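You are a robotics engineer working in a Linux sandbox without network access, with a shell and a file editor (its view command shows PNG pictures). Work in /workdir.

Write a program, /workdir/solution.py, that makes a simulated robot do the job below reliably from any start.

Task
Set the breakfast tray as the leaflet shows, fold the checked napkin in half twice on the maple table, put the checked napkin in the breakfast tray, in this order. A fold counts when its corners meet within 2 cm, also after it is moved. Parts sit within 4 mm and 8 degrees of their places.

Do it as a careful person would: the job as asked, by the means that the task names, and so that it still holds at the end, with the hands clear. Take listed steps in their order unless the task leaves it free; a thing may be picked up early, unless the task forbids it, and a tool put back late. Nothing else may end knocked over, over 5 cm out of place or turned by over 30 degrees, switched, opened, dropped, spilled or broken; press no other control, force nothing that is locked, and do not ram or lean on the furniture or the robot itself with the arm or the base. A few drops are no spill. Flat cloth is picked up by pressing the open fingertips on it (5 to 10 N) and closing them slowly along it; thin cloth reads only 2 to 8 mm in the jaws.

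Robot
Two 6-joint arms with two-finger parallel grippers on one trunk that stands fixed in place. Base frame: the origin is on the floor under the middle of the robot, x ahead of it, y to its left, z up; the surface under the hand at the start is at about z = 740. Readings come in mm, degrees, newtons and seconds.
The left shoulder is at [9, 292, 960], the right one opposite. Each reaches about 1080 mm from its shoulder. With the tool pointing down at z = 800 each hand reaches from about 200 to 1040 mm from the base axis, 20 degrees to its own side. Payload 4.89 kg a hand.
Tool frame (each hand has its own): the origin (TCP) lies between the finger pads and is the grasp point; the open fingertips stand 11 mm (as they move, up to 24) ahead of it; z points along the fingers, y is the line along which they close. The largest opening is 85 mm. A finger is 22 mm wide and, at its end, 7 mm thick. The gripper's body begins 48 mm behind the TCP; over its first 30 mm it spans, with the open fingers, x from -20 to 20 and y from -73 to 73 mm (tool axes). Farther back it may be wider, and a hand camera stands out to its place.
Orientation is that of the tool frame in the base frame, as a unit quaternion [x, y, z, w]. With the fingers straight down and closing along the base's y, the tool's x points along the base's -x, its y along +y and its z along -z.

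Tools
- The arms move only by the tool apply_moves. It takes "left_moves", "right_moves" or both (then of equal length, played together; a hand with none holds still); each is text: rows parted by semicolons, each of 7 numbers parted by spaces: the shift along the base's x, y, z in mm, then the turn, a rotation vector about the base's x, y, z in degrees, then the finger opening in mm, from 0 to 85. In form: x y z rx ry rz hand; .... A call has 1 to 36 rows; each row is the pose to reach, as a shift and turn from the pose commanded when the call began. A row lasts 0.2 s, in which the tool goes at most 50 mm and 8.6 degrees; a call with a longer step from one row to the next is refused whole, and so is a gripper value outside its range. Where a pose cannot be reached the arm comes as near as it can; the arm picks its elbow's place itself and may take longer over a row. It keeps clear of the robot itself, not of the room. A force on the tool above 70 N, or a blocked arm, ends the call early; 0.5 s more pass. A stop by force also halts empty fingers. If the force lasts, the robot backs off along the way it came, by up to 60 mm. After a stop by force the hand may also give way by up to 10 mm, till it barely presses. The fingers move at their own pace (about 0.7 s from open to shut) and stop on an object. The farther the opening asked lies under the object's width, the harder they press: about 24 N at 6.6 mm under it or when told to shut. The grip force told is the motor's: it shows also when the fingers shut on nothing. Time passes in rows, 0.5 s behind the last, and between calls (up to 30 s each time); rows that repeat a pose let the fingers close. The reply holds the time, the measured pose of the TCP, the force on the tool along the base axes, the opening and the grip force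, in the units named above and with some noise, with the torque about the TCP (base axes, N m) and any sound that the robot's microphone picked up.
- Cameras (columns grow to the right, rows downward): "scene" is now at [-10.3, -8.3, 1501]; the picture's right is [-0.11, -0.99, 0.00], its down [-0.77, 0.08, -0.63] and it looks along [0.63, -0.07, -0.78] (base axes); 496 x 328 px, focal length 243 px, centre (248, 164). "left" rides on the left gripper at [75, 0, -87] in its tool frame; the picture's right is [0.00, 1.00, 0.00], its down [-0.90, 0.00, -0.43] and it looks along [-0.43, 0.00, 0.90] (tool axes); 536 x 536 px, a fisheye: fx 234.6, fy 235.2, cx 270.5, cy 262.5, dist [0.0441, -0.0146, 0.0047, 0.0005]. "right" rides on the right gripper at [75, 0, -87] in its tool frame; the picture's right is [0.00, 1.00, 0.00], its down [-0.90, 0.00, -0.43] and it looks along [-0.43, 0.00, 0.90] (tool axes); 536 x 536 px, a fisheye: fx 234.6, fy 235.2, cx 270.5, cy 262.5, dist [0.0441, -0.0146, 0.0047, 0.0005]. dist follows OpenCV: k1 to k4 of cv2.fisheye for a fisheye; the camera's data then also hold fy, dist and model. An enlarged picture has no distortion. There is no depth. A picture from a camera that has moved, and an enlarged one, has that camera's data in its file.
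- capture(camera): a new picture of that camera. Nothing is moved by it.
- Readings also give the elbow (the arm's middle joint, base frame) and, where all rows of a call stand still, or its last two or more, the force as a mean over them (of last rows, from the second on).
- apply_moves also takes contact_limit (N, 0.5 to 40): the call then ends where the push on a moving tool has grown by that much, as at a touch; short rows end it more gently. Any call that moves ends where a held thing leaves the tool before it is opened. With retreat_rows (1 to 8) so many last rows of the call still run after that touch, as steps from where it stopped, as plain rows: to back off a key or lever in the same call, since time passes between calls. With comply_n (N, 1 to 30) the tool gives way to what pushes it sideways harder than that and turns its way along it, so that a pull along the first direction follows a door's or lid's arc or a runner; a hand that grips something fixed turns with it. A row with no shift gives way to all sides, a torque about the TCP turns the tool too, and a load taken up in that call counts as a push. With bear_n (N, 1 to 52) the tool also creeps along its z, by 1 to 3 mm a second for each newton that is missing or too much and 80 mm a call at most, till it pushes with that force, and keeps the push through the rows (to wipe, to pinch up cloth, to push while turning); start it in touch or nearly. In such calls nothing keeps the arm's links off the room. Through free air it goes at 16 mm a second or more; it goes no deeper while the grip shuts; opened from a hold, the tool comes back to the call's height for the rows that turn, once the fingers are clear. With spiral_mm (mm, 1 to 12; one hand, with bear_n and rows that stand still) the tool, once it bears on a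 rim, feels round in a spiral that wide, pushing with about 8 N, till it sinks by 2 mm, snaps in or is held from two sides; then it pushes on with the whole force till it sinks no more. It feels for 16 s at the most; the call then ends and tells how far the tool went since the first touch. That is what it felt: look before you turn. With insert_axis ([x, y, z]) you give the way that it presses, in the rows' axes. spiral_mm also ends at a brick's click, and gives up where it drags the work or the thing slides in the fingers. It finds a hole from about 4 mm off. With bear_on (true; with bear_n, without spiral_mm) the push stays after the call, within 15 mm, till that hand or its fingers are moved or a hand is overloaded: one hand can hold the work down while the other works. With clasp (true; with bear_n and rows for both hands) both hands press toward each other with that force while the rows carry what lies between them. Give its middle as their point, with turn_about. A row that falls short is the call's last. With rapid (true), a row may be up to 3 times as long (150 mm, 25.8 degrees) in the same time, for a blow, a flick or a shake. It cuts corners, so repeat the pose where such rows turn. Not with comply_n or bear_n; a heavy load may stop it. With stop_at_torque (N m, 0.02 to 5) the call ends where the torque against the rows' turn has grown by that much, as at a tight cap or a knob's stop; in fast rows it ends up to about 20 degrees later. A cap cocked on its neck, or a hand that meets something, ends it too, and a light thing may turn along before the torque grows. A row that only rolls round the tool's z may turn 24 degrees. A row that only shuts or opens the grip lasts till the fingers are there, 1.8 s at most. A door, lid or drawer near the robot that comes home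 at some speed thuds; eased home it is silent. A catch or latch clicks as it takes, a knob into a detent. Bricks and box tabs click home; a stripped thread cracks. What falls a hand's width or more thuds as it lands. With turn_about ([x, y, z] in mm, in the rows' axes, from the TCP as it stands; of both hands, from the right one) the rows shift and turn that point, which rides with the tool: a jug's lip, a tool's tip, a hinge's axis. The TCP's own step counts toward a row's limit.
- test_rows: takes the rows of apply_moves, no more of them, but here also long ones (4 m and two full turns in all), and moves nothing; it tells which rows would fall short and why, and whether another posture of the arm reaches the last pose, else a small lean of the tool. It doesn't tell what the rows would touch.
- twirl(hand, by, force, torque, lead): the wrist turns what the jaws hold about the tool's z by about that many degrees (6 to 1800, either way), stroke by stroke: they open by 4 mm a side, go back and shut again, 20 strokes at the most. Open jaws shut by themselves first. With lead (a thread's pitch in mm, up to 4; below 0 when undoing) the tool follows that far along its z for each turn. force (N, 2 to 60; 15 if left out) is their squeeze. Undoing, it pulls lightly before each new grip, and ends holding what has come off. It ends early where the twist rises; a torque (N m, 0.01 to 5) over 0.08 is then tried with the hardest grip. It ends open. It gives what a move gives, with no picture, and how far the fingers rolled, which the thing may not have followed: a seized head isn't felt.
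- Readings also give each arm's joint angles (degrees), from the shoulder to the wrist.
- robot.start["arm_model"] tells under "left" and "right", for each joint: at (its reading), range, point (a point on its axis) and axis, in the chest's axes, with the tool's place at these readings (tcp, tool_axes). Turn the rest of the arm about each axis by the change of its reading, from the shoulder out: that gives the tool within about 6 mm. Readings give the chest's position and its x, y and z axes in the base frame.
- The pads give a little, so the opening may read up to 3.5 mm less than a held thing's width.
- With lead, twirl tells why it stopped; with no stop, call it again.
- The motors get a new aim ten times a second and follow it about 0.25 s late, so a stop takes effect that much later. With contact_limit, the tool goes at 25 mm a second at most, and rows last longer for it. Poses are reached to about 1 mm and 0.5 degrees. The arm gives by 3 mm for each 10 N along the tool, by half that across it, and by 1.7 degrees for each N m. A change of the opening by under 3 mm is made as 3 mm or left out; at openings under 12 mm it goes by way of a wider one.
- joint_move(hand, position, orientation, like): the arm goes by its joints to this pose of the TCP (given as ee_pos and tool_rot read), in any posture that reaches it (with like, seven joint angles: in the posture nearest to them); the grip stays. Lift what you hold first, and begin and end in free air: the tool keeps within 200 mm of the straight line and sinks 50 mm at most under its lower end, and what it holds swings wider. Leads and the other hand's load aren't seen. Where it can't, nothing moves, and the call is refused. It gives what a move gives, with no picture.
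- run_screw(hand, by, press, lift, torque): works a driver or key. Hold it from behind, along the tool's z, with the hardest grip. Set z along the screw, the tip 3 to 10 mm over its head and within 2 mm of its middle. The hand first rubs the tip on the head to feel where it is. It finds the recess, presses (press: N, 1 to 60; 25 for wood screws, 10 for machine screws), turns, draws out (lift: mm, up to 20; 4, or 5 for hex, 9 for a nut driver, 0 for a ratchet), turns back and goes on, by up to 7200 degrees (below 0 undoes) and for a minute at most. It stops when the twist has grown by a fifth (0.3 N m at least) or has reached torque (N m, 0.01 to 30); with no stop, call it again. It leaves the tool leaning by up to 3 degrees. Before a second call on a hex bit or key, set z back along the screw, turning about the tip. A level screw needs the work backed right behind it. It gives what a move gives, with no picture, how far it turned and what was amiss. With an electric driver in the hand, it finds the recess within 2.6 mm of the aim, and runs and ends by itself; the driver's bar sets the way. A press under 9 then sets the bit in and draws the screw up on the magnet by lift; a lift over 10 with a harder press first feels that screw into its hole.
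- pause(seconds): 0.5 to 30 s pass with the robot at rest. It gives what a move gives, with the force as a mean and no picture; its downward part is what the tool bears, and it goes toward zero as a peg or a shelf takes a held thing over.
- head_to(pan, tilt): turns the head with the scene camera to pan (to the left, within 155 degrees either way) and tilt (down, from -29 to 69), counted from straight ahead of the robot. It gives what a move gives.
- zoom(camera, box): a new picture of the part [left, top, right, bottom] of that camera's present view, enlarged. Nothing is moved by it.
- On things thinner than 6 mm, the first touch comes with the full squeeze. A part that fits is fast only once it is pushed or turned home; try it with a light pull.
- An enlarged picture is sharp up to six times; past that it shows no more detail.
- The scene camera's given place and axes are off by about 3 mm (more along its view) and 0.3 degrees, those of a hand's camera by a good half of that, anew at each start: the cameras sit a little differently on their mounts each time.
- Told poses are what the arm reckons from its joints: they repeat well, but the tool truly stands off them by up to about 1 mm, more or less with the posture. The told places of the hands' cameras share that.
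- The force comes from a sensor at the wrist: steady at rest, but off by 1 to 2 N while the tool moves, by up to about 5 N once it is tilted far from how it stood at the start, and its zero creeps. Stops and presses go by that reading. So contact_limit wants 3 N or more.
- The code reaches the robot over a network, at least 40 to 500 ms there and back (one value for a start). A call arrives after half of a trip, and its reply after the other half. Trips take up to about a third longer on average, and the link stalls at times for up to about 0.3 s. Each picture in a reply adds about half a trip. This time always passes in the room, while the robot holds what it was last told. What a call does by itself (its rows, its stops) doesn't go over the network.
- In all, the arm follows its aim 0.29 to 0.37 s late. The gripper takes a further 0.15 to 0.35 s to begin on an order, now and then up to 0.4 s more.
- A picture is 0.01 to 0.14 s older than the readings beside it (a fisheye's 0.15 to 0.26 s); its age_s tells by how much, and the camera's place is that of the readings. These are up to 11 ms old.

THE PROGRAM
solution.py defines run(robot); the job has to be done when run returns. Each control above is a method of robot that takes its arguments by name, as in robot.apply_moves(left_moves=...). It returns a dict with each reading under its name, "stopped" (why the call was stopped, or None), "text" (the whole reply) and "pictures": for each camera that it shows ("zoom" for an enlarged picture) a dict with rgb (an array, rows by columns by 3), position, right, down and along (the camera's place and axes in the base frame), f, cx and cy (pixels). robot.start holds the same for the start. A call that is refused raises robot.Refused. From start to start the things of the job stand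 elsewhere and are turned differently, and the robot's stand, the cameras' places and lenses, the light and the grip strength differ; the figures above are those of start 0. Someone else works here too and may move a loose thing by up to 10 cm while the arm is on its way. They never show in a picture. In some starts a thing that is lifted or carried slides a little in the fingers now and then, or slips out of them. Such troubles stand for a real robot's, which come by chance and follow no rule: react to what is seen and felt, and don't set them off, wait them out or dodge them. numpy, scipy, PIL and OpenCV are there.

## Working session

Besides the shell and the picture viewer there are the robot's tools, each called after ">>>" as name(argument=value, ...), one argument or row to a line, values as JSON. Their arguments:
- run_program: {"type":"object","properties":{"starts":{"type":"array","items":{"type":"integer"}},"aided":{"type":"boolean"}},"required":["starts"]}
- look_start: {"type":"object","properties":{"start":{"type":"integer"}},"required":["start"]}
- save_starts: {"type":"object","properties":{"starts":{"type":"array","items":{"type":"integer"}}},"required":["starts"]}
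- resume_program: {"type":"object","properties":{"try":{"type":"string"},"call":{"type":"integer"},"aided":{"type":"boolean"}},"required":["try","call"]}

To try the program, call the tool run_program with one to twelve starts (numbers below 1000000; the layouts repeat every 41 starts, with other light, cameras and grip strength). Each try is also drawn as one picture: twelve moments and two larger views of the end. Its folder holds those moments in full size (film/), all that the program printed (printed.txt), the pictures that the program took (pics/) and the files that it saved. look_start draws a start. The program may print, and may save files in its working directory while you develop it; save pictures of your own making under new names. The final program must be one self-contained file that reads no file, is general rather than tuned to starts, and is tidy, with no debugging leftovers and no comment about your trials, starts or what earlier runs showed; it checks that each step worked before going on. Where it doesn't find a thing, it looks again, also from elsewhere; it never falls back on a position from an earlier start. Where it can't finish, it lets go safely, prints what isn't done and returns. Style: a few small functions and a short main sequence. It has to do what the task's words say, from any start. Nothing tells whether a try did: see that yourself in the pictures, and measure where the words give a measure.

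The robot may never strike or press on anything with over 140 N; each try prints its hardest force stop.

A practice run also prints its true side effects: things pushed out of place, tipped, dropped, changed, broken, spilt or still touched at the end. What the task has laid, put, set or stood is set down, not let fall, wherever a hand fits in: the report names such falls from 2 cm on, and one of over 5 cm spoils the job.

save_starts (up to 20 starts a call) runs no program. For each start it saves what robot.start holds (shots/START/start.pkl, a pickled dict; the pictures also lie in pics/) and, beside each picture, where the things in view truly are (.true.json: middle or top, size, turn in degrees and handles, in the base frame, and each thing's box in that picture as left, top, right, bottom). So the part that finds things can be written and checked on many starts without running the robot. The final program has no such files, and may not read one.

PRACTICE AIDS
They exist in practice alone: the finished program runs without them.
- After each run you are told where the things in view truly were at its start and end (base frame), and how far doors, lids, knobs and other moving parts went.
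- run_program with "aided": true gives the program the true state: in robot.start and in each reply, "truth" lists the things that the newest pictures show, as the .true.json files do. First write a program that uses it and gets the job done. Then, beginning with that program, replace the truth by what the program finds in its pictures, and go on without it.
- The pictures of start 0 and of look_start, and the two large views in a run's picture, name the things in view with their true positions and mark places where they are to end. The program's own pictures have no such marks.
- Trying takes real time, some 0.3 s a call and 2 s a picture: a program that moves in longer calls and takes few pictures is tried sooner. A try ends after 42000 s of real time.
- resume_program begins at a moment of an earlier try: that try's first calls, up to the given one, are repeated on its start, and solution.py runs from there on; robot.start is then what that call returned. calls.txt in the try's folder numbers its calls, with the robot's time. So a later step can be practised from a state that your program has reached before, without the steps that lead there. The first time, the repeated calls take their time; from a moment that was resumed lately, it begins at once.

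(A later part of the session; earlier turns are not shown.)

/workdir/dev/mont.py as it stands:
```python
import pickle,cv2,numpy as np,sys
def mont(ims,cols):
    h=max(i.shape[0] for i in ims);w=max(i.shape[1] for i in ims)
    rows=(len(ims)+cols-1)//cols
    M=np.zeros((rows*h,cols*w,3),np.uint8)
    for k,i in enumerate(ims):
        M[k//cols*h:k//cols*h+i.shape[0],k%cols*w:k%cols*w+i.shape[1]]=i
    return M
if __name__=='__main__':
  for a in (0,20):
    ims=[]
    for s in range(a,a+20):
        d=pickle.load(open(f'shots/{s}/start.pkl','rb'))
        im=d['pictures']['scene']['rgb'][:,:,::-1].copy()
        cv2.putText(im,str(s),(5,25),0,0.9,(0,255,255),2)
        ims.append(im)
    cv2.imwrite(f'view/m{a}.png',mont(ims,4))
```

View /workdir/view/a.png

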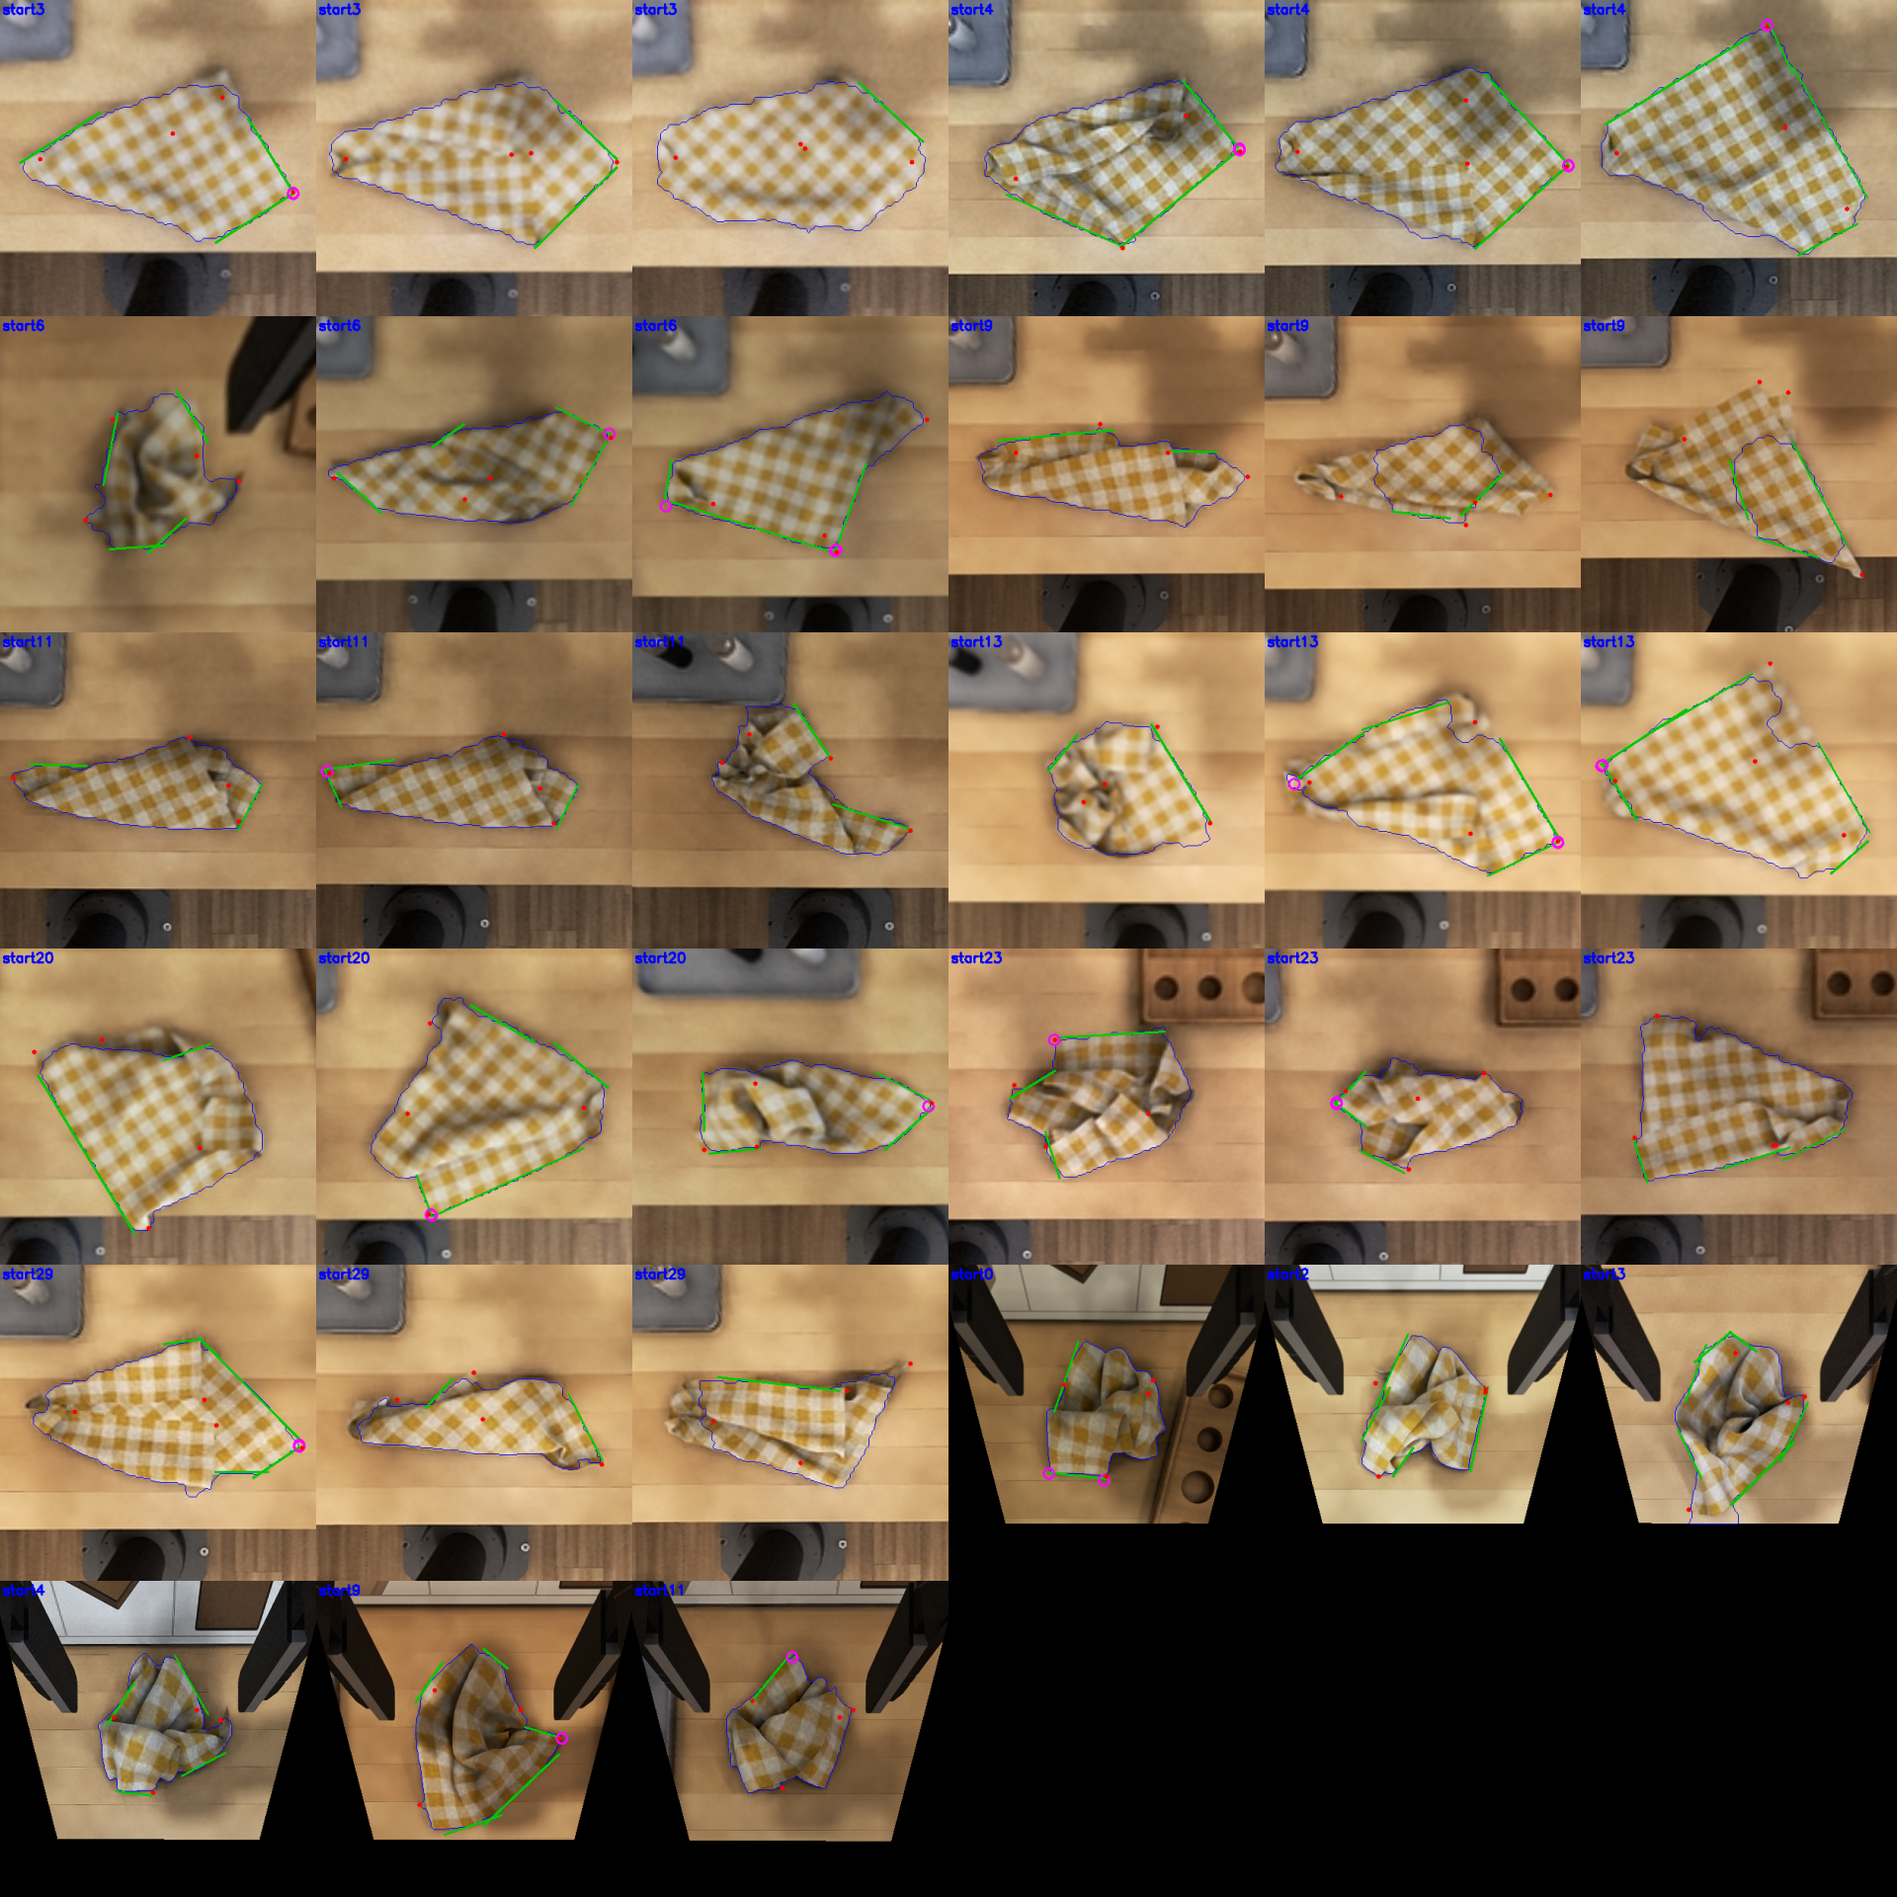

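```bash
cd /workdir; ls; cat dev/lib.py; cat dev/e3.py
```

```text
dev
pics
runs
shots
solution.py
start0
view
import numpy as np, cv2, time, pickle
from scipy import ndimage as ndi
from scipy.spatial.transform import Rotation as Rot
HANDS=('left','right')
def V(*a): return np.array(a,float)
def tool(yaw,tilt=0):
    return Rot.from_euler('ZY',[yaw,180-tilt],degrees=True)
def project(p,P):
    d=np.asarray(P,float)-p['position']
    x,y,z=d@p['right'],d@p['down'],d@p['along']
    if p.get('model')=='fisheye':
        r=np.hypot(x,y)+1e-9; t=np.arctan2(r,z); k=p['dist']
        s=t*(1+k[0]*t**2+k[1]*t**4+k[2]*t**6+k[3]*t**8)/r
    else: s=1/z
    return np.stack([p['cx']+p['f']*x*s,p['cy']+p.get('fy',p['f'])*y*s],-1)
class Rig:
    def __init__(s,robot):
        s.t0=time.time(); s.robot=robot; s.r=robot.start; s.cams=dict(robot.start.get('pictures',{}))
        s.grip={h:min(85,s.r[h+'_gripper_width']) for h in HANDS}
        s.sync()
    def sync(s):
        s.cmd={h:(s.pos(h),s.rot(h)) for h in HANDS}
    def pos(s,h): return np.array(s.r[h+'_ee_pos'],float)
    def rot(s,h): return Rot.from_quat(s.r[h+'_tool_rot'])
    def force(s,h): return np.array(s.r[h+'_ft_force'],float)
    def width(s,h): return s.r[h+'_gripper_width']
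    def rows(s,poses,**kw):
        n=len(next(iter(poses.values())))
        for a in range(0,n,36):
            args={}
            for h,L in poses.items():
                p0,R0=s.cmd[h]
                args[h+'_moves']='; '.join(' '.join(f'{v:.2f}' for v in (*(p-p0),*(R*R0.inv()).as_rotvec(degrees=True),g)) for p,R,g in L[a:a+36])
            s.r=s.robot.apply_moves(**args,**kw)
            for h,L in poses.items():
                p,R,g=L[a:a+36][-1]; s.grip[h]=g; s.cmd[h]=(p,R)
                if s.r['stopped'] or 'bear_n' in kw or np.linalg.norm(p-s.pos(h))>5: s.cmd[h]=(s.pos(h),s.rot(h))
            if s.r['stopped']: return s.r['stopped']
    def go(s,step=40,turn=8,hold=0,left=None,right=None,**kw):
        """each hand: list of (p,R,g) waypoints; None keeps"""
        W={h:w if isinstance(w,list) else [w] for h,w in (('left',left),('right',right)) if w is not None}
        cur={h:(*s.cmd[h],s.grip[h]) for h in W}; out={h:[] for h in W}
        for i in range(max(map(len,W.values()))):
            nxt={}
            for h in W:
                w=W[h][i] if i<len(W[h]) else ()
                w=tuple(w)+(None,)*(3-len(w))
                nxt[h]=tuple(c if v is None else v for v,c in zip(w,cur[h]))
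            st=step[i] if isinstance(step,list) else step
            n=max(max(1,int(np.ceil(max(np.linalg.norm(nxt[h][0]-cur[h][0])/st,np.degrees((nxt[h][1]*cur[h][1].inv()).magnitude())/turn)))) for h in W)
            for h in W:
                (p,R,g),(p1,R1,g1)=cur[h],nxt[h]; rv=(R1*R.inv()).as_rotvec()
                out[h]+=[(p+(p1-p)*k/n,Rot.from_rotvec(rv*k/n)*R,g+(g1-g)*k/n) for k in range(1,n+1)]
            cur=nxt
        for h in W: out[h]+=[out[h][-1]]*hold
        return s.rows(out,**kw)
    def shot(s,cam):
        p=s.robot.capture(camera=cam); s.truth=p.get('truth'); s.cams[cam]=p['pictures'][cam]; return s.cams[cam]
    def camera(s,cam):
        p=dict(s.cams[cam])
        if cam in HANDS:
            R=s.rot(cam)
            p.update(position=s.pos(cam)+R.apply([75,0,-87]),right=R.apply([0,1,0]),down=R.apply([-.902,0,-.431]),along=R.apply([-.431,0,.902]))
        return p
    def zoom(s,cam,P,radius):
        p=s.camera(cam); c=project(p,P); r=p['f']*radius/np.linalg.norm(P-p['position'])
        H,W=p['rgb'].shape[:2]; w=r*W/H
        box=[int(max(0,c[0]-w)),int(max(0,c[1]-r)),int(min(W,c[0]+w)),int(min(H,c[1]+r))]
        z=s.robot.zoom(camera=cam,box=box); s.truth=z.get('truth')
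        return z['pictures']['zoom']
    def thing(s,name,k=0):
        L=[t for t in (getattr(s,'truth',None) or s.robot.start['truth']) if t['name']==name]
        return L[k] if len(L)>k else None
    def say(s,tag,h=None):
        print(tag,'t',s.r['time_s'],'real',round(time.time()-s.t0),'stop',(s.r['stopped'] or '')[:18],*[f"| {h[0]} {s.r[h+'_ee_pos']} F{s.r[h+'_ft_force']} w{s.width(h)} g{s.r[h+'_grip_force']}" for h in ([h] if h else HANDS)])
def ortho(p,centre,half,z=740,res=1.0):
    """top view as the robot sees it: up = +x, left = +y"""
    n=int(2*half/res); a=half-(np.arange(n)+0.5)*res
    P=np.stack(np.broadcast_arrays(centre[0]+a[:,None],centre[1]+a[None,:],float(z)),-1)
    uv=project(p,P).astype(np.float32)
    return cv2.remap(np.ascontiguousarray(p['rgb']),uv[...,0]-0.5,uv[...,1]-0.5,cv2.INTER_LINEAR)
LOG=[]
def note(g,tag):
    N=g.thing('checked napkin'); LOG.append((tag,g.r['time_s'],N,{h:(g.pos(h),g.width(h)) for h in HANDS})); pickle.dump(LOG,open('log.pkl','wb')); return N
def near_yaw(yaw,h,P):
    mid=np.degrees(np.arctan2(P[1]-(420 if h=='left' else -420),P[0]-60))
    return (yaw-mid+90)%180-90+mid
def pinch(g,h,P,yaw,w=40,F=7):
    R=tool(near_yaw(yaw,h,P))
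    g.go(**{h:[(V(P[0],P[1],830),R,w),(V(P[0],P[1],772),)]},step=[45,30])
    g.go(**{h:(V(P[0],P[1],750),)},contact_limit=4)
    p,R=g.cmd[h]
    g.rows({h:[(p,R,w)]*3+[(p+V(0,0,0.02*(k%2)),R,x) for k,x in enumerate(np.arange(w-5,-1,-5))]},bear_n=F)
def run(robot):
    g=Rig(robot); var=int(abs(g.pos('left')[0]*10))%2
    N=g.thing('checked napkin'); tb=g.thing('maple table')['top']; X=tb[0]-390+135; Y=tb[1]-60
    g.go(left=(V(450,420,1000),))
    held=None; out=[]
    for it in range(3):
        c=V(*N['centre']); C=np.array(N['own_corners']); d=C[:,:2]-c[:2]
        k=np.argmax(np.linalg.norm(d,axis=1)+0.5*(C[:,2]-740)) if held is None else np.argmax(np.linalg.norm(C[:,:2]-held[:2],axis=1))
        u=d[k]/np.linalg.norm(d[k]); a=np.degrees(np.arctan2(u[1],u[0]))
        pinch(g,'right',C[k]-np.r_[u,0]*(28 if var else 24),a+90*var); w0=g.width('right')
        s=1 if C[k][1]<Y else -1
        g.go(right=[(g.pos('right')+V(0,0,200),),(V(X,Y-s*330,1170),tool(near_yaw(0 if var else 90,'right',V(X,Y,0))))],hold=1)
        g.zoom('scene',g.pos('right')-V(0,0,170),230); N=note(g,'hang'); L=g.pos('right')[2]-np.array(N['own_corners'])[:,2]
        w1=g.width('right')
        g.go(right=(V(X,Y+s*190,772),),step=40); held=g.pos('right')
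        g.go(right=[(None,None,40),(held+V(0,0,70),),(V(X+75,Y,1060),tool(0),85)])
        g.zoom('right',V(X,Y,740),270); N=note(g,'laid')
        print(var,it,'k',k,'w',w0,w1,'hang',L.round(),'open',N['lies_open'],'t',g.r['time_s'],round(time.time()-g.t0))
```

```bash
cd /workdir; cat dev/cloth.py; cat dev/t_mask.py; cat dev/util.py; cat dev/show.py; cat dev/multi.py; cat dev/kin.py; ls runs
```

```text
CHECK=33.5
SIDE=260.0
class Top:
    """a top view of a level plane; rows run along x, columns along y"""
    def __init__(s,pictures,centre,half,z=742,res=1.0):
        n=int(2*half/res); s.res=res; s.origin=np.asarray(centre[:2],float)-half+res/2; s.z=z
        a=np.arange(n)*res
        P=np.stack(np.broadcast_arrays(s.origin[0]+a[:,None],s.origin[1]+a[None,:],float(z)),-1)
        total=np.zeros((n,n,3),np.float32); weight=np.zeros((n,n),np.float32)
        for p in pictures:
            uv=(project(p,P)-0.5).astype(np.float32); H,W=p['rgb'].shape[:2]
            w=np.clip(np.minimum(np.minimum(uv[...,0],W-1-uv[...,0]),np.minimum(uv[...,1],H-1-uv[...,1])),0,40)
            total+=w[...,None]*cv2.remap(np.ascontiguousarray(p['rgb']),uv[...,0],uv[...,1],cv2.INTER_LINEAR); weight+=w
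        s.seen=weight>0; s.rgb=total/np.maximum(weight,1e-6)[...,None]
    def world(s,rc): return s.origin+np.asarray(rc,float)*s.res
    def at(s,img,xy):
        rc=(np.asarray(xy)-s.origin)/s.res
        return ndi.map_coordinates(np.asarray(img,np.float32),[rc[...,0],rc[...,1]],order=1)
def disc(r): return cv2.getStructuringElement(cv2.MORPH_ELLIPSE,(2*int(r)+1,)*2)
def morph(m,op,r): return cv2.morphologyEx(m.astype(np.uint8),op,disc(r))>0
def blur(a,s): return cv2.GaussianBlur(a.astype(np.float32),(0,0),s)
def away(m): return cv2.distanceTransform((~m).astype(np.uint8),cv2.DIST_L2,5)
def largest(m,by=None):
    lab,n=ndi.label(m)
    if not n: return m
    return lab==1+np.argmax(ndi.sum(m if by is None else by,lab,range(1,n+1)))
def chroma(rgb,sigma=1.0):
    c=blur(rgb,sigma)+4; t=c.sum(-1)
    return (c[...,0]-c[...,1])/t,(c[...,1]-c[...,2])/t,t/3
def wood_colour(u,v,L,seen):
    ok=seen&(L>0.7*np.median(L[seen]))
    H,ue,ve=np.histogram2d(u[ok],v[ok],60,[[0.01,.16],[0.03,.18]])
    i,j=np.unravel_index(np.argmax(blur(H,2)),H.shape)
    return ue[i],ve[j]
def cloth_mask(top):
    u,v,L=chroma(top.rgb); u0,v0=wood_colour(u,v,L,top.seen); du,dv=u-u0,v-v0
    lit=top.seen&(L>0.25*np.median(L[top.seen]))
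    yellow=morph(lit&(dv>0.048)&(du<0.5*dv),cv2.MORPH_OPEN,1)
    if yellow.sum()<200: return None
    yellow&=largest(away(yellow)<22,yellow); gap=away(yellow)
    bright=blur(L*yellow,14)/(blur(yellow,14)+1e-9)
    white=morph(lit&(dv<-0.03)&(gap<28)&(L>0.95*bright),cv2.MORPH_OPEN,1)
    if white.sum()<200: return None
    a=np.array([np.median(du[white]),np.median(dv[white])]); b=np.array([np.median(du[yellow]),np.median(dv[yellow])])
    slope=(b[0]-a[0])/(b[1]-a[1]); off=du-a[0]-slope*(dv-a[1]); unit=max(-a[0]+slope*a[1],0.012)
    feat=np.dstack([80+off/unit*60,110+dv*500*0.6,25*np.log(L)]).clip(0,255).astype(np.uint8)
    core=morph(yellow|white,cv2.MORPH_CLOSE,11); dist=away(core)
    lab=np.where(dist>26,cv2.GC_BGD,cv2.GC_PR_BGD).astype(np.uint8)
    lab[core]=cv2.GC_PR_FGD; lab[morph(ndi.binary_fill_holes(core),cv2.MORPH_ERODE,6)|morph(yellow,cv2.MORPH_ERODE,1)]=cv2.GC_FGD
    box=ndi.find_objects((dist<45).astype(int))[0]; sub=np.ascontiguousarray(lab[box]); cv2.setRNGSeed(0)
    cv2.grabCut(np.ascontiguousarray(feat[box]),sub,None,np.zeros((1,65)),np.zeros((1,65)),2,cv2.GC_INIT_WITH_MASK)
    lab[box]=sub
    top.mask=ndi.binary_fill_holes(largest(morph(lab&1,cv2.MORPH_OPEN,1)))
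    top.yellow=np.clip((dv-a[1])/(np.percentile(dv[yellow],70)-a[1]),-0.2,1.2); top.dbg=(feat,core)
    return top.mask

def outline(top,step=3.0):
    c=max(cv2.findContours(top.mask.astype(np.uint8),cv2.RETR_EXTERNAL,cv2.CHAIN_APPROX_NONE)[0],key=len)[:,0,::-1]
    p=top.world(ndi.gaussian_filter1d(c.astype(float),2,axis=0,mode='wrap'))
    if np.sum(p[:,0]*np.roll(p[:,1],-1)-p[:,1]*np.roll(p[:,0],-1))<0: p=p[::-1]
    p=np.vstack([p,p[:1]]); s=np.r_[0,np.cumsum(np.linalg.norm(np.diff(p,axis=0),axis=1))]; t=np.arange(0,s[-1],step)
    return np.c_[np.interp(t,s,p[:,0]),np.interp(t,s,p[:,1])]
def unit(v): return np.asarray(v,float)/np.linalg.norm(v)
def perp(v): return np.array([-v[1],v[0]])
def heading(a): return np.array([np.cos(np.radians(a)),np.sin(np.radians(a))])
def bearing(v): return float(np.degrees(np.arctan2(v[1],v[0])))
def wrap(a,period): return (a+period/2)%period-period/2
def straight_runs(p,tol=4.0,least=45):
    n=len(p); q=np.vstack([p,p]); runs=[]; j=0
    for i in range(n):
        j=max(j,i+2); grew=False
        while j+1<i+n and np.abs((q[i:j+2]-q[i])@perp(unit(q[j+1]-q[i]))).max()<tol: j+=1; grew=True
        if grew and np.linalg.norm(q[j]-q[i])>=least: runs.append(q[i:j+1])
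    return runs
def weave(top,origin,along,s,d):
    """phase and strength of the stripes that run along and across a strip"""
    y=top.at(top.yellow,origin+s[:,None,None]*along+d[None,:,None]*perp(along)); y=y-y.mean()
    return np.mean(y*np.exp(2j*np.pi*d/CHECK)[None,:])/0.16,np.mean(y*np.exp(2j*np.pi*s/CHECK)[:,None])/0.16
def hem_offset(z): return wrap(np.angle(z)*CHECK/(2*np.pi)-4.4,CHECK/2)
DEPTH=np.linspace(2,2+CHECK,16,endpoint=False)
def hems(top):
    found=[]
    for run in straight_runs(outline(top)):
        body=run[2:-2]; c=body.mean(0); t=np.linalg.svd(body-c,full_matrices=False)[2][0]; t*=np.sign(t@(run[-1]-run[0]))
        s=np.arange((run[0]-c)@t,(run[-1]-c)@t,2.0)
        z,turn=max(((weave(top,c,heading(bearing(t)+a),s,DEPTH)[0],a) for a in range(-10,11)),key=lambda r:abs(r[0]))
        if abs(z)<0.55 or abs(hem_offset(z))>4 or abs(np.radians(turn))*(s[-1]-s[0])>9: continue
        t=heading(bearing(t)+turn); c=c+perp(t)*hem_offset(z)
        s=np.arange(s[0]-25,s[-1]+25); inside=top.at(top.mask,c+s[:,None]*t+7*perp(t))>0.5
        clear=top.at(top.mask,c+s[:,None]*t-9*perp(t))<0.5
        good=s[largest(inside&clear)]
        if len(good)>40: found.append(dict(a=c+good[0]*t,b=c+good[-1]*t,t=t,length=good[-1]-good[0],z=z))
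    found.sort(key=lambda h:-h['length']*min(abs(h['z']),0.9)); kept=[]
    for h in found:
        m=(h['a']+h['b'])/2
        if not any(k['t']@h['t']>0.9 and 0<(m-k['a'])@k['t']<k['length'] for k in kept): kept.append(h)
    for h in kept: h['ca'],h['cb']=true_corner(top,h['a'],h['t'],1),true_corner(top,h['b'],h['t'],-1)
    return kept
def true_corner(top,end,t,way):
    """the corner itself, if the hem ends in a square corner of the weave; way: +1 where the hem starts"""
    e=perp(t) if way>0 else t
    def strength(a):
        x=heading(bearing(t if way>0 else perp(t))+a); return weave(top,end,x,DEPTH,DEPTH),x
    (zd,zs),x=max((strength(a) for a in range(-12,13,2)),key=lambda r:abs(r[0][0])+abs(r[0][1]))
    if min(abs(zd),abs(zs))<0.55 or max(abs(hem_offset(zd)),abs(hem_offset(zs)))>5.5: return None
    y=perp(x); c=end+x*hem_offset(zs)+y*hem_offset(zd); k=np.arange(10,45,3.)[:,None]
    inside=top.at(top.mask,np.vstack([c+k*x+6*y,c+k*y+6*x])); outside=top.at(top.mask,np.vstack([c+k*x-6*y,c+k*y-6*x]))
    return c if inside.mean()>0.9 and outside.mean()<0.1 else None
def draw(top,H=(),N=None,pts=(),name=''):
    im=top.rgb.astype(np.uint8).copy(); px=lambda q:tuple(int(round(v)) for v in ((np.asarray(q[:2])-top.origin)/top.res)[::-1])
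    if getattr(top,'mask',None) is not None: cv2.drawContours(im,cv2.findContours(top.mask.astype(np.uint8),0,1)[0],-1,(0,0,255),1)
    for h in H:
        cv2.line(im,px(h['a']),px(h['b']),(0,200,0),2)
        for c in (h['ca'],h['cb']):
            if c is not None: cv2.circle(im,px(c),7,(255,0,255),2)
    for q in (N['own_corners'] if N else []): cv2.circle(im,px(q),3,(255,0,0),-1)
    for q in pts: cv2.drawMarker(im,px(q),(0,0,0),0,14,2)
    im=im[::-1,::-1].copy(); cv2.putText(im,name,(3,18),0,0.6,(0,0,255),2); return im
import sys; sys.path.insert(0,'dev')
from util import *
exec(open('dev/lib.py').read()); exec(open('dev/cloth.py').read())
cases=[]
for d in runs('006'):
    if d.endswith('start2'): continue
    L=[l for l in pickle.load(open(d+'/log.pkl','rb')) if l[0]=='laid']
    for f,l in zip(pics(d)[1::2],L): cases.append((d[9:],[load(f)],l[2]))
for d in runs('005'):
    s=d.split('start')[1]; N=[t for t in json.load(open(f'shots/{s}/pics/000_scene.true.json'))['things'] if 'napkin' in t['name']][0]
    cases.append((d[9:],[load(pics(d)[0])],N))
ims=[]
for name,P,N in cases:
    t0=time.time(); top=Top(P,N['centre'],210); m=cloth_mask(top); H=hems(top)
    ims.append(cv2.resize(draw(top,H,N,name=name),(320,320),interpolation=cv2.INTER_AREA))
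print(time.time()-t0)
save(ims,6)
import json,glob,cv2,numpy as np,pickle,re,sys,os
sys.path.insert(0,os.path.dirname(__file__))
from mont import mont
def load(f):
    p={k:(np.array(v) if isinstance(v,list) else v) for k,v in json.load(open(f[:-4]+'.json')).items()}
    p['rgb']=cv2.imread(f)[:,:,::-1].copy(); return p
def runs(no): return sorted(glob.glob(f'runs/{no}_*'),key=lambda d:int(re.findall(r'\d+',d)[-1]))
def pics(d): return [f for f in sorted(glob.glob(d+'/pics/*.png')) if '/000_' not in f]
def label(im,t): cv2.putText(im,str(t),(3,14),0,0.5,(255,255,0),1); return im
def save(ims,cols,name='a'): cv2.imwrite(f'view/{name}.png',mont(ims,cols)[:,:,::-1])
import cv2,glob,sys,os
sys.path.insert(0,os.path.dirname(__file__))
from mont import mont
d=sys.argv[1]; cols=int(sys.argv[2]); sc=float(sys.argv[3]); ids=sys.argv[4:]
fs=sorted(glob.glob(d+'/pics/*.png'))
if ids and ids[0].isdigit(): fs=[f for i in ids for f in fs if int(os.path.basename(f).split('_')[0])==int(i)]
elif ids: fs=[f for f in fs if any(i in os.path.basename(f) for i in ids)]
ims=[]
for f in fs:
    im=cv2.resize(cv2.imread(f),None,fx=sc,fy=sc,interpolation=cv2.INTER_AREA if sc<1 else cv2.INTER_CUBIC)
    cv2.putText(im,os.path.basename(f)[:-4],(3,14),0,0.5,(0,255,255),1); ims.append(im)
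cv2.imwrite('view/a.png',mont(ims,cols))
import cv2,glob,sys,os,re
sys.path.insert(0,os.path.dirname(__file__))
from mont import mont
# usage: multi.py RUNNO size idx idx ... ; rows = starts, columns = picture index (after start pictures)
run=sys.argv[1]; S=int(sys.argv[2]); idx=[int(i) for i in sys.argv[3:]]
ims=[]
for d in sorted(glob.glob(f'runs/{run}_*'),key=lambda d:int(re.findall(r'\d+',d)[-1])):
    fs=[f for f in sorted(glob.glob(d+'/pics/*.png')) if '/000_' not in f]
    for i in idx:
        try: im=cv2.imread(fs[i])
        except IndexError: ims.append(ims[-1]*0); continue
        k=S/max(im.shape[:2]); im=cv2.resize(im,None,fx=k,fy=k,interpolation=cv2.INTER_AREA)
        cv2.putText(im,d.split('start')[-1]+':'+os.path.basename(fs[i])[:-4],(3,14),0,0.5,(0,255,255),1); ims.append(im)
cols=len(idx)*max(1,(1900//S)//len(idx))
cv2.imwrite('view/a.png',mont(ims,cols))
import numpy as np
from scipy.spatial.transform import Rotation as Rot
class Arm:
    def __init__(s,m,chest):
        k=[0,1,3,4,5,6]
        s.q0=np.radians(np.array(m['at'])[k]); s.lim=np.radians(np.array(m['range'])[k])
        s.pt=np.array(m['point'])[k]+chest; s.ax=np.array(m['axis'])[k]; s.ax/=np.linalg.norm(s.ax,axis=1)[:,None]
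        s.tcp=np.array(m['tcp'])+chest; s.R0=Rot.from_matrix(np.array(m['tool_axes']).T).as_matrix()
    def fk(s,q):
        R=np.eye(3);t=np.zeros(3);P=[];A=[]
        for i in range(6):
            P.append(R@s.pt[i]+t);A.append(R@s.ax[i])
            Q=Rot.from_rotvec(s.ax[i]*(q[i]-s.q0[i])).as_matrix()
            t=t+R@(s.pt[i]-Q@s.pt[i]);R=R@Q
        return R@s.tcp+t,R@s.R0,np.array(P),np.array(A)
    def ik(s,p,R,q):
        q=q.copy()
        for it in range(60):
            p1,R1,P,A=s.fk(q)
            e=np.r_[p-p1,300*Rot.from_matrix(R@R1.T).as_rotvec()]
            if np.linalg.norm(e)<0.3: return q,True
            J=np.r_[np.cross(A,p1-P).T,300*A.T]
            d=np.linalg.solve(J.T@J+100*np.eye(6),J.T@e)
            q+=d*min(1,0.4/np.abs(d).max())
        return q,False
def tool(yaw,tilt=0):
    return Rot.from_euler('ZY',[yaw,180-tilt],degrees=True).as_matrix()
003_start0
003_start1
003_start4
004_start0
005_start0
005_start11
005_start2
005_start3
005_start4
005_start9
006_start11
006_start13
006_start2
006_start20
006_start23
006_start29
006_start3
006_start4
006_start6
006_start9
```

View /workdir/start0/pics/000_scene.png

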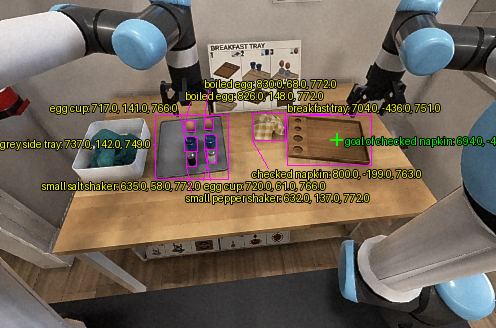

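```bash
cd /workdir; cat shots/0/pics/000_scene.true.json | head -c 5000; ls runs/006_start3 runs/006_start3/pics; python dev/multi.py 006 300 0 1 3 5
```

```text
{"time_s": 0.0, "things": [{"name": "breakfast tray", "centre": [704.0, -436.0, 751.0], "size": [250.0, 330.0, 22.0], "yaw": -14.0, "tilt": 0, "foot_top_z": [740.0, 762.0], "box": [287, 115, 371, 165]}, {"name": "egg cup", "centre": [717.0, 141.0, 766.0], "size": [49.0, 49.0, 44.0], "yaw": -87.0, "tilt": 0, "foot_top_z": [744.0, 788.0], "box": [184, 136, 197, 151]}, {"name": "boiled egg", "centre": [826.0, 148.0, 772.0], "size": [42.0, 40.0, 56.0], "yaw": -87.0, "tilt": 3, "foot_top_z": [743.0, 801.0], "box": [185, 120, 195, 131]}, {"name": "egg cup", "centre": [720.0, 61.0, 766.0], "size": [49.0, 49.0, 44.0], "yaw": -87.0, "tilt": 0, "foot_top_z": [744.0, 788.0], "box": [204, 134, 216, 149]}, {"name": "boiled egg", "centre": [830.0, 68.0, 772.0], "size": [42.0, 40.0, 56.0], "yaw": -87.0, "tilt": 3, "foot_top_z": [743.0, 801.0], "box": [204, 118, 213, 129]}, {"name": "small salt shaker", "centre": [635.0, 58.0, 772.0], "size": [30.0, 30.0, 57.0], "yaw": -87.0, "tilt": 0, "foot_top_z": [744.0, 801.0], "box": [207, 149, 216, 163]}, {"name": "small pepper shaker", "centre": [632.0, 137.0, 772.0], "size": [30.0, 30.0, 57.0], "yaw": -87.0, "tilt": 0, "foot_top_z": [744.0, 801.0], "box": [186, 151, 196, 166]}, {"name": "checked napkin", "centre": [800.0, -199.0, 763.0], "corners": [[756.0, -267.0, 741.0], [856.0, -261.0, 741.0], [850.0, -143.0, 749.0], [730.0, -129.0, 750.0]], "top_z": 806.0, "own_corners": [[850.0, -143.0, 749.0], [838.0, -255.0, 741.0], [856.0, -261.0, 741.0], [728.0, -199.0, 741.0]], "lies_open": 0.2, "box": [252, 113, 285, 140]}, {"name": "maple table", "top": [722.0, -90.0, 740.0], "size": [1280.0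, 780.0], "yaw": -90.0}, {"name": "breakfast tray", "top": [694.0, -474.0, 745.0], "size": [236.0, 238.0], "yaw": -14.0}, {"name": "grey side tray", "centre": [737.0, 142.0, 749.0], "size": [280.0, 330.0, 18.0], "yaw": -87.0, "tilt": 0, "foot_top_z": [740.0, 758.0], "box": [155, 115, 228, 179]}]}runs/006_start3:
calls.txt
film
film.png
log.pkl
pics
printed.txt
solution.py

runs/006_start3/pics:
000_left.json
000_left.png
000_right.json
000_right.png
000_scene.json
000_scene.png
008_zoom.json
008_zoom.png
012_zoom.json
012_zoom.png
019_zoom.json
019_zoom.png
023_zoom.json
023_zoom.png
030_zoom.json
030_zoom.png
034_zoom.json
034_zoom.png
```

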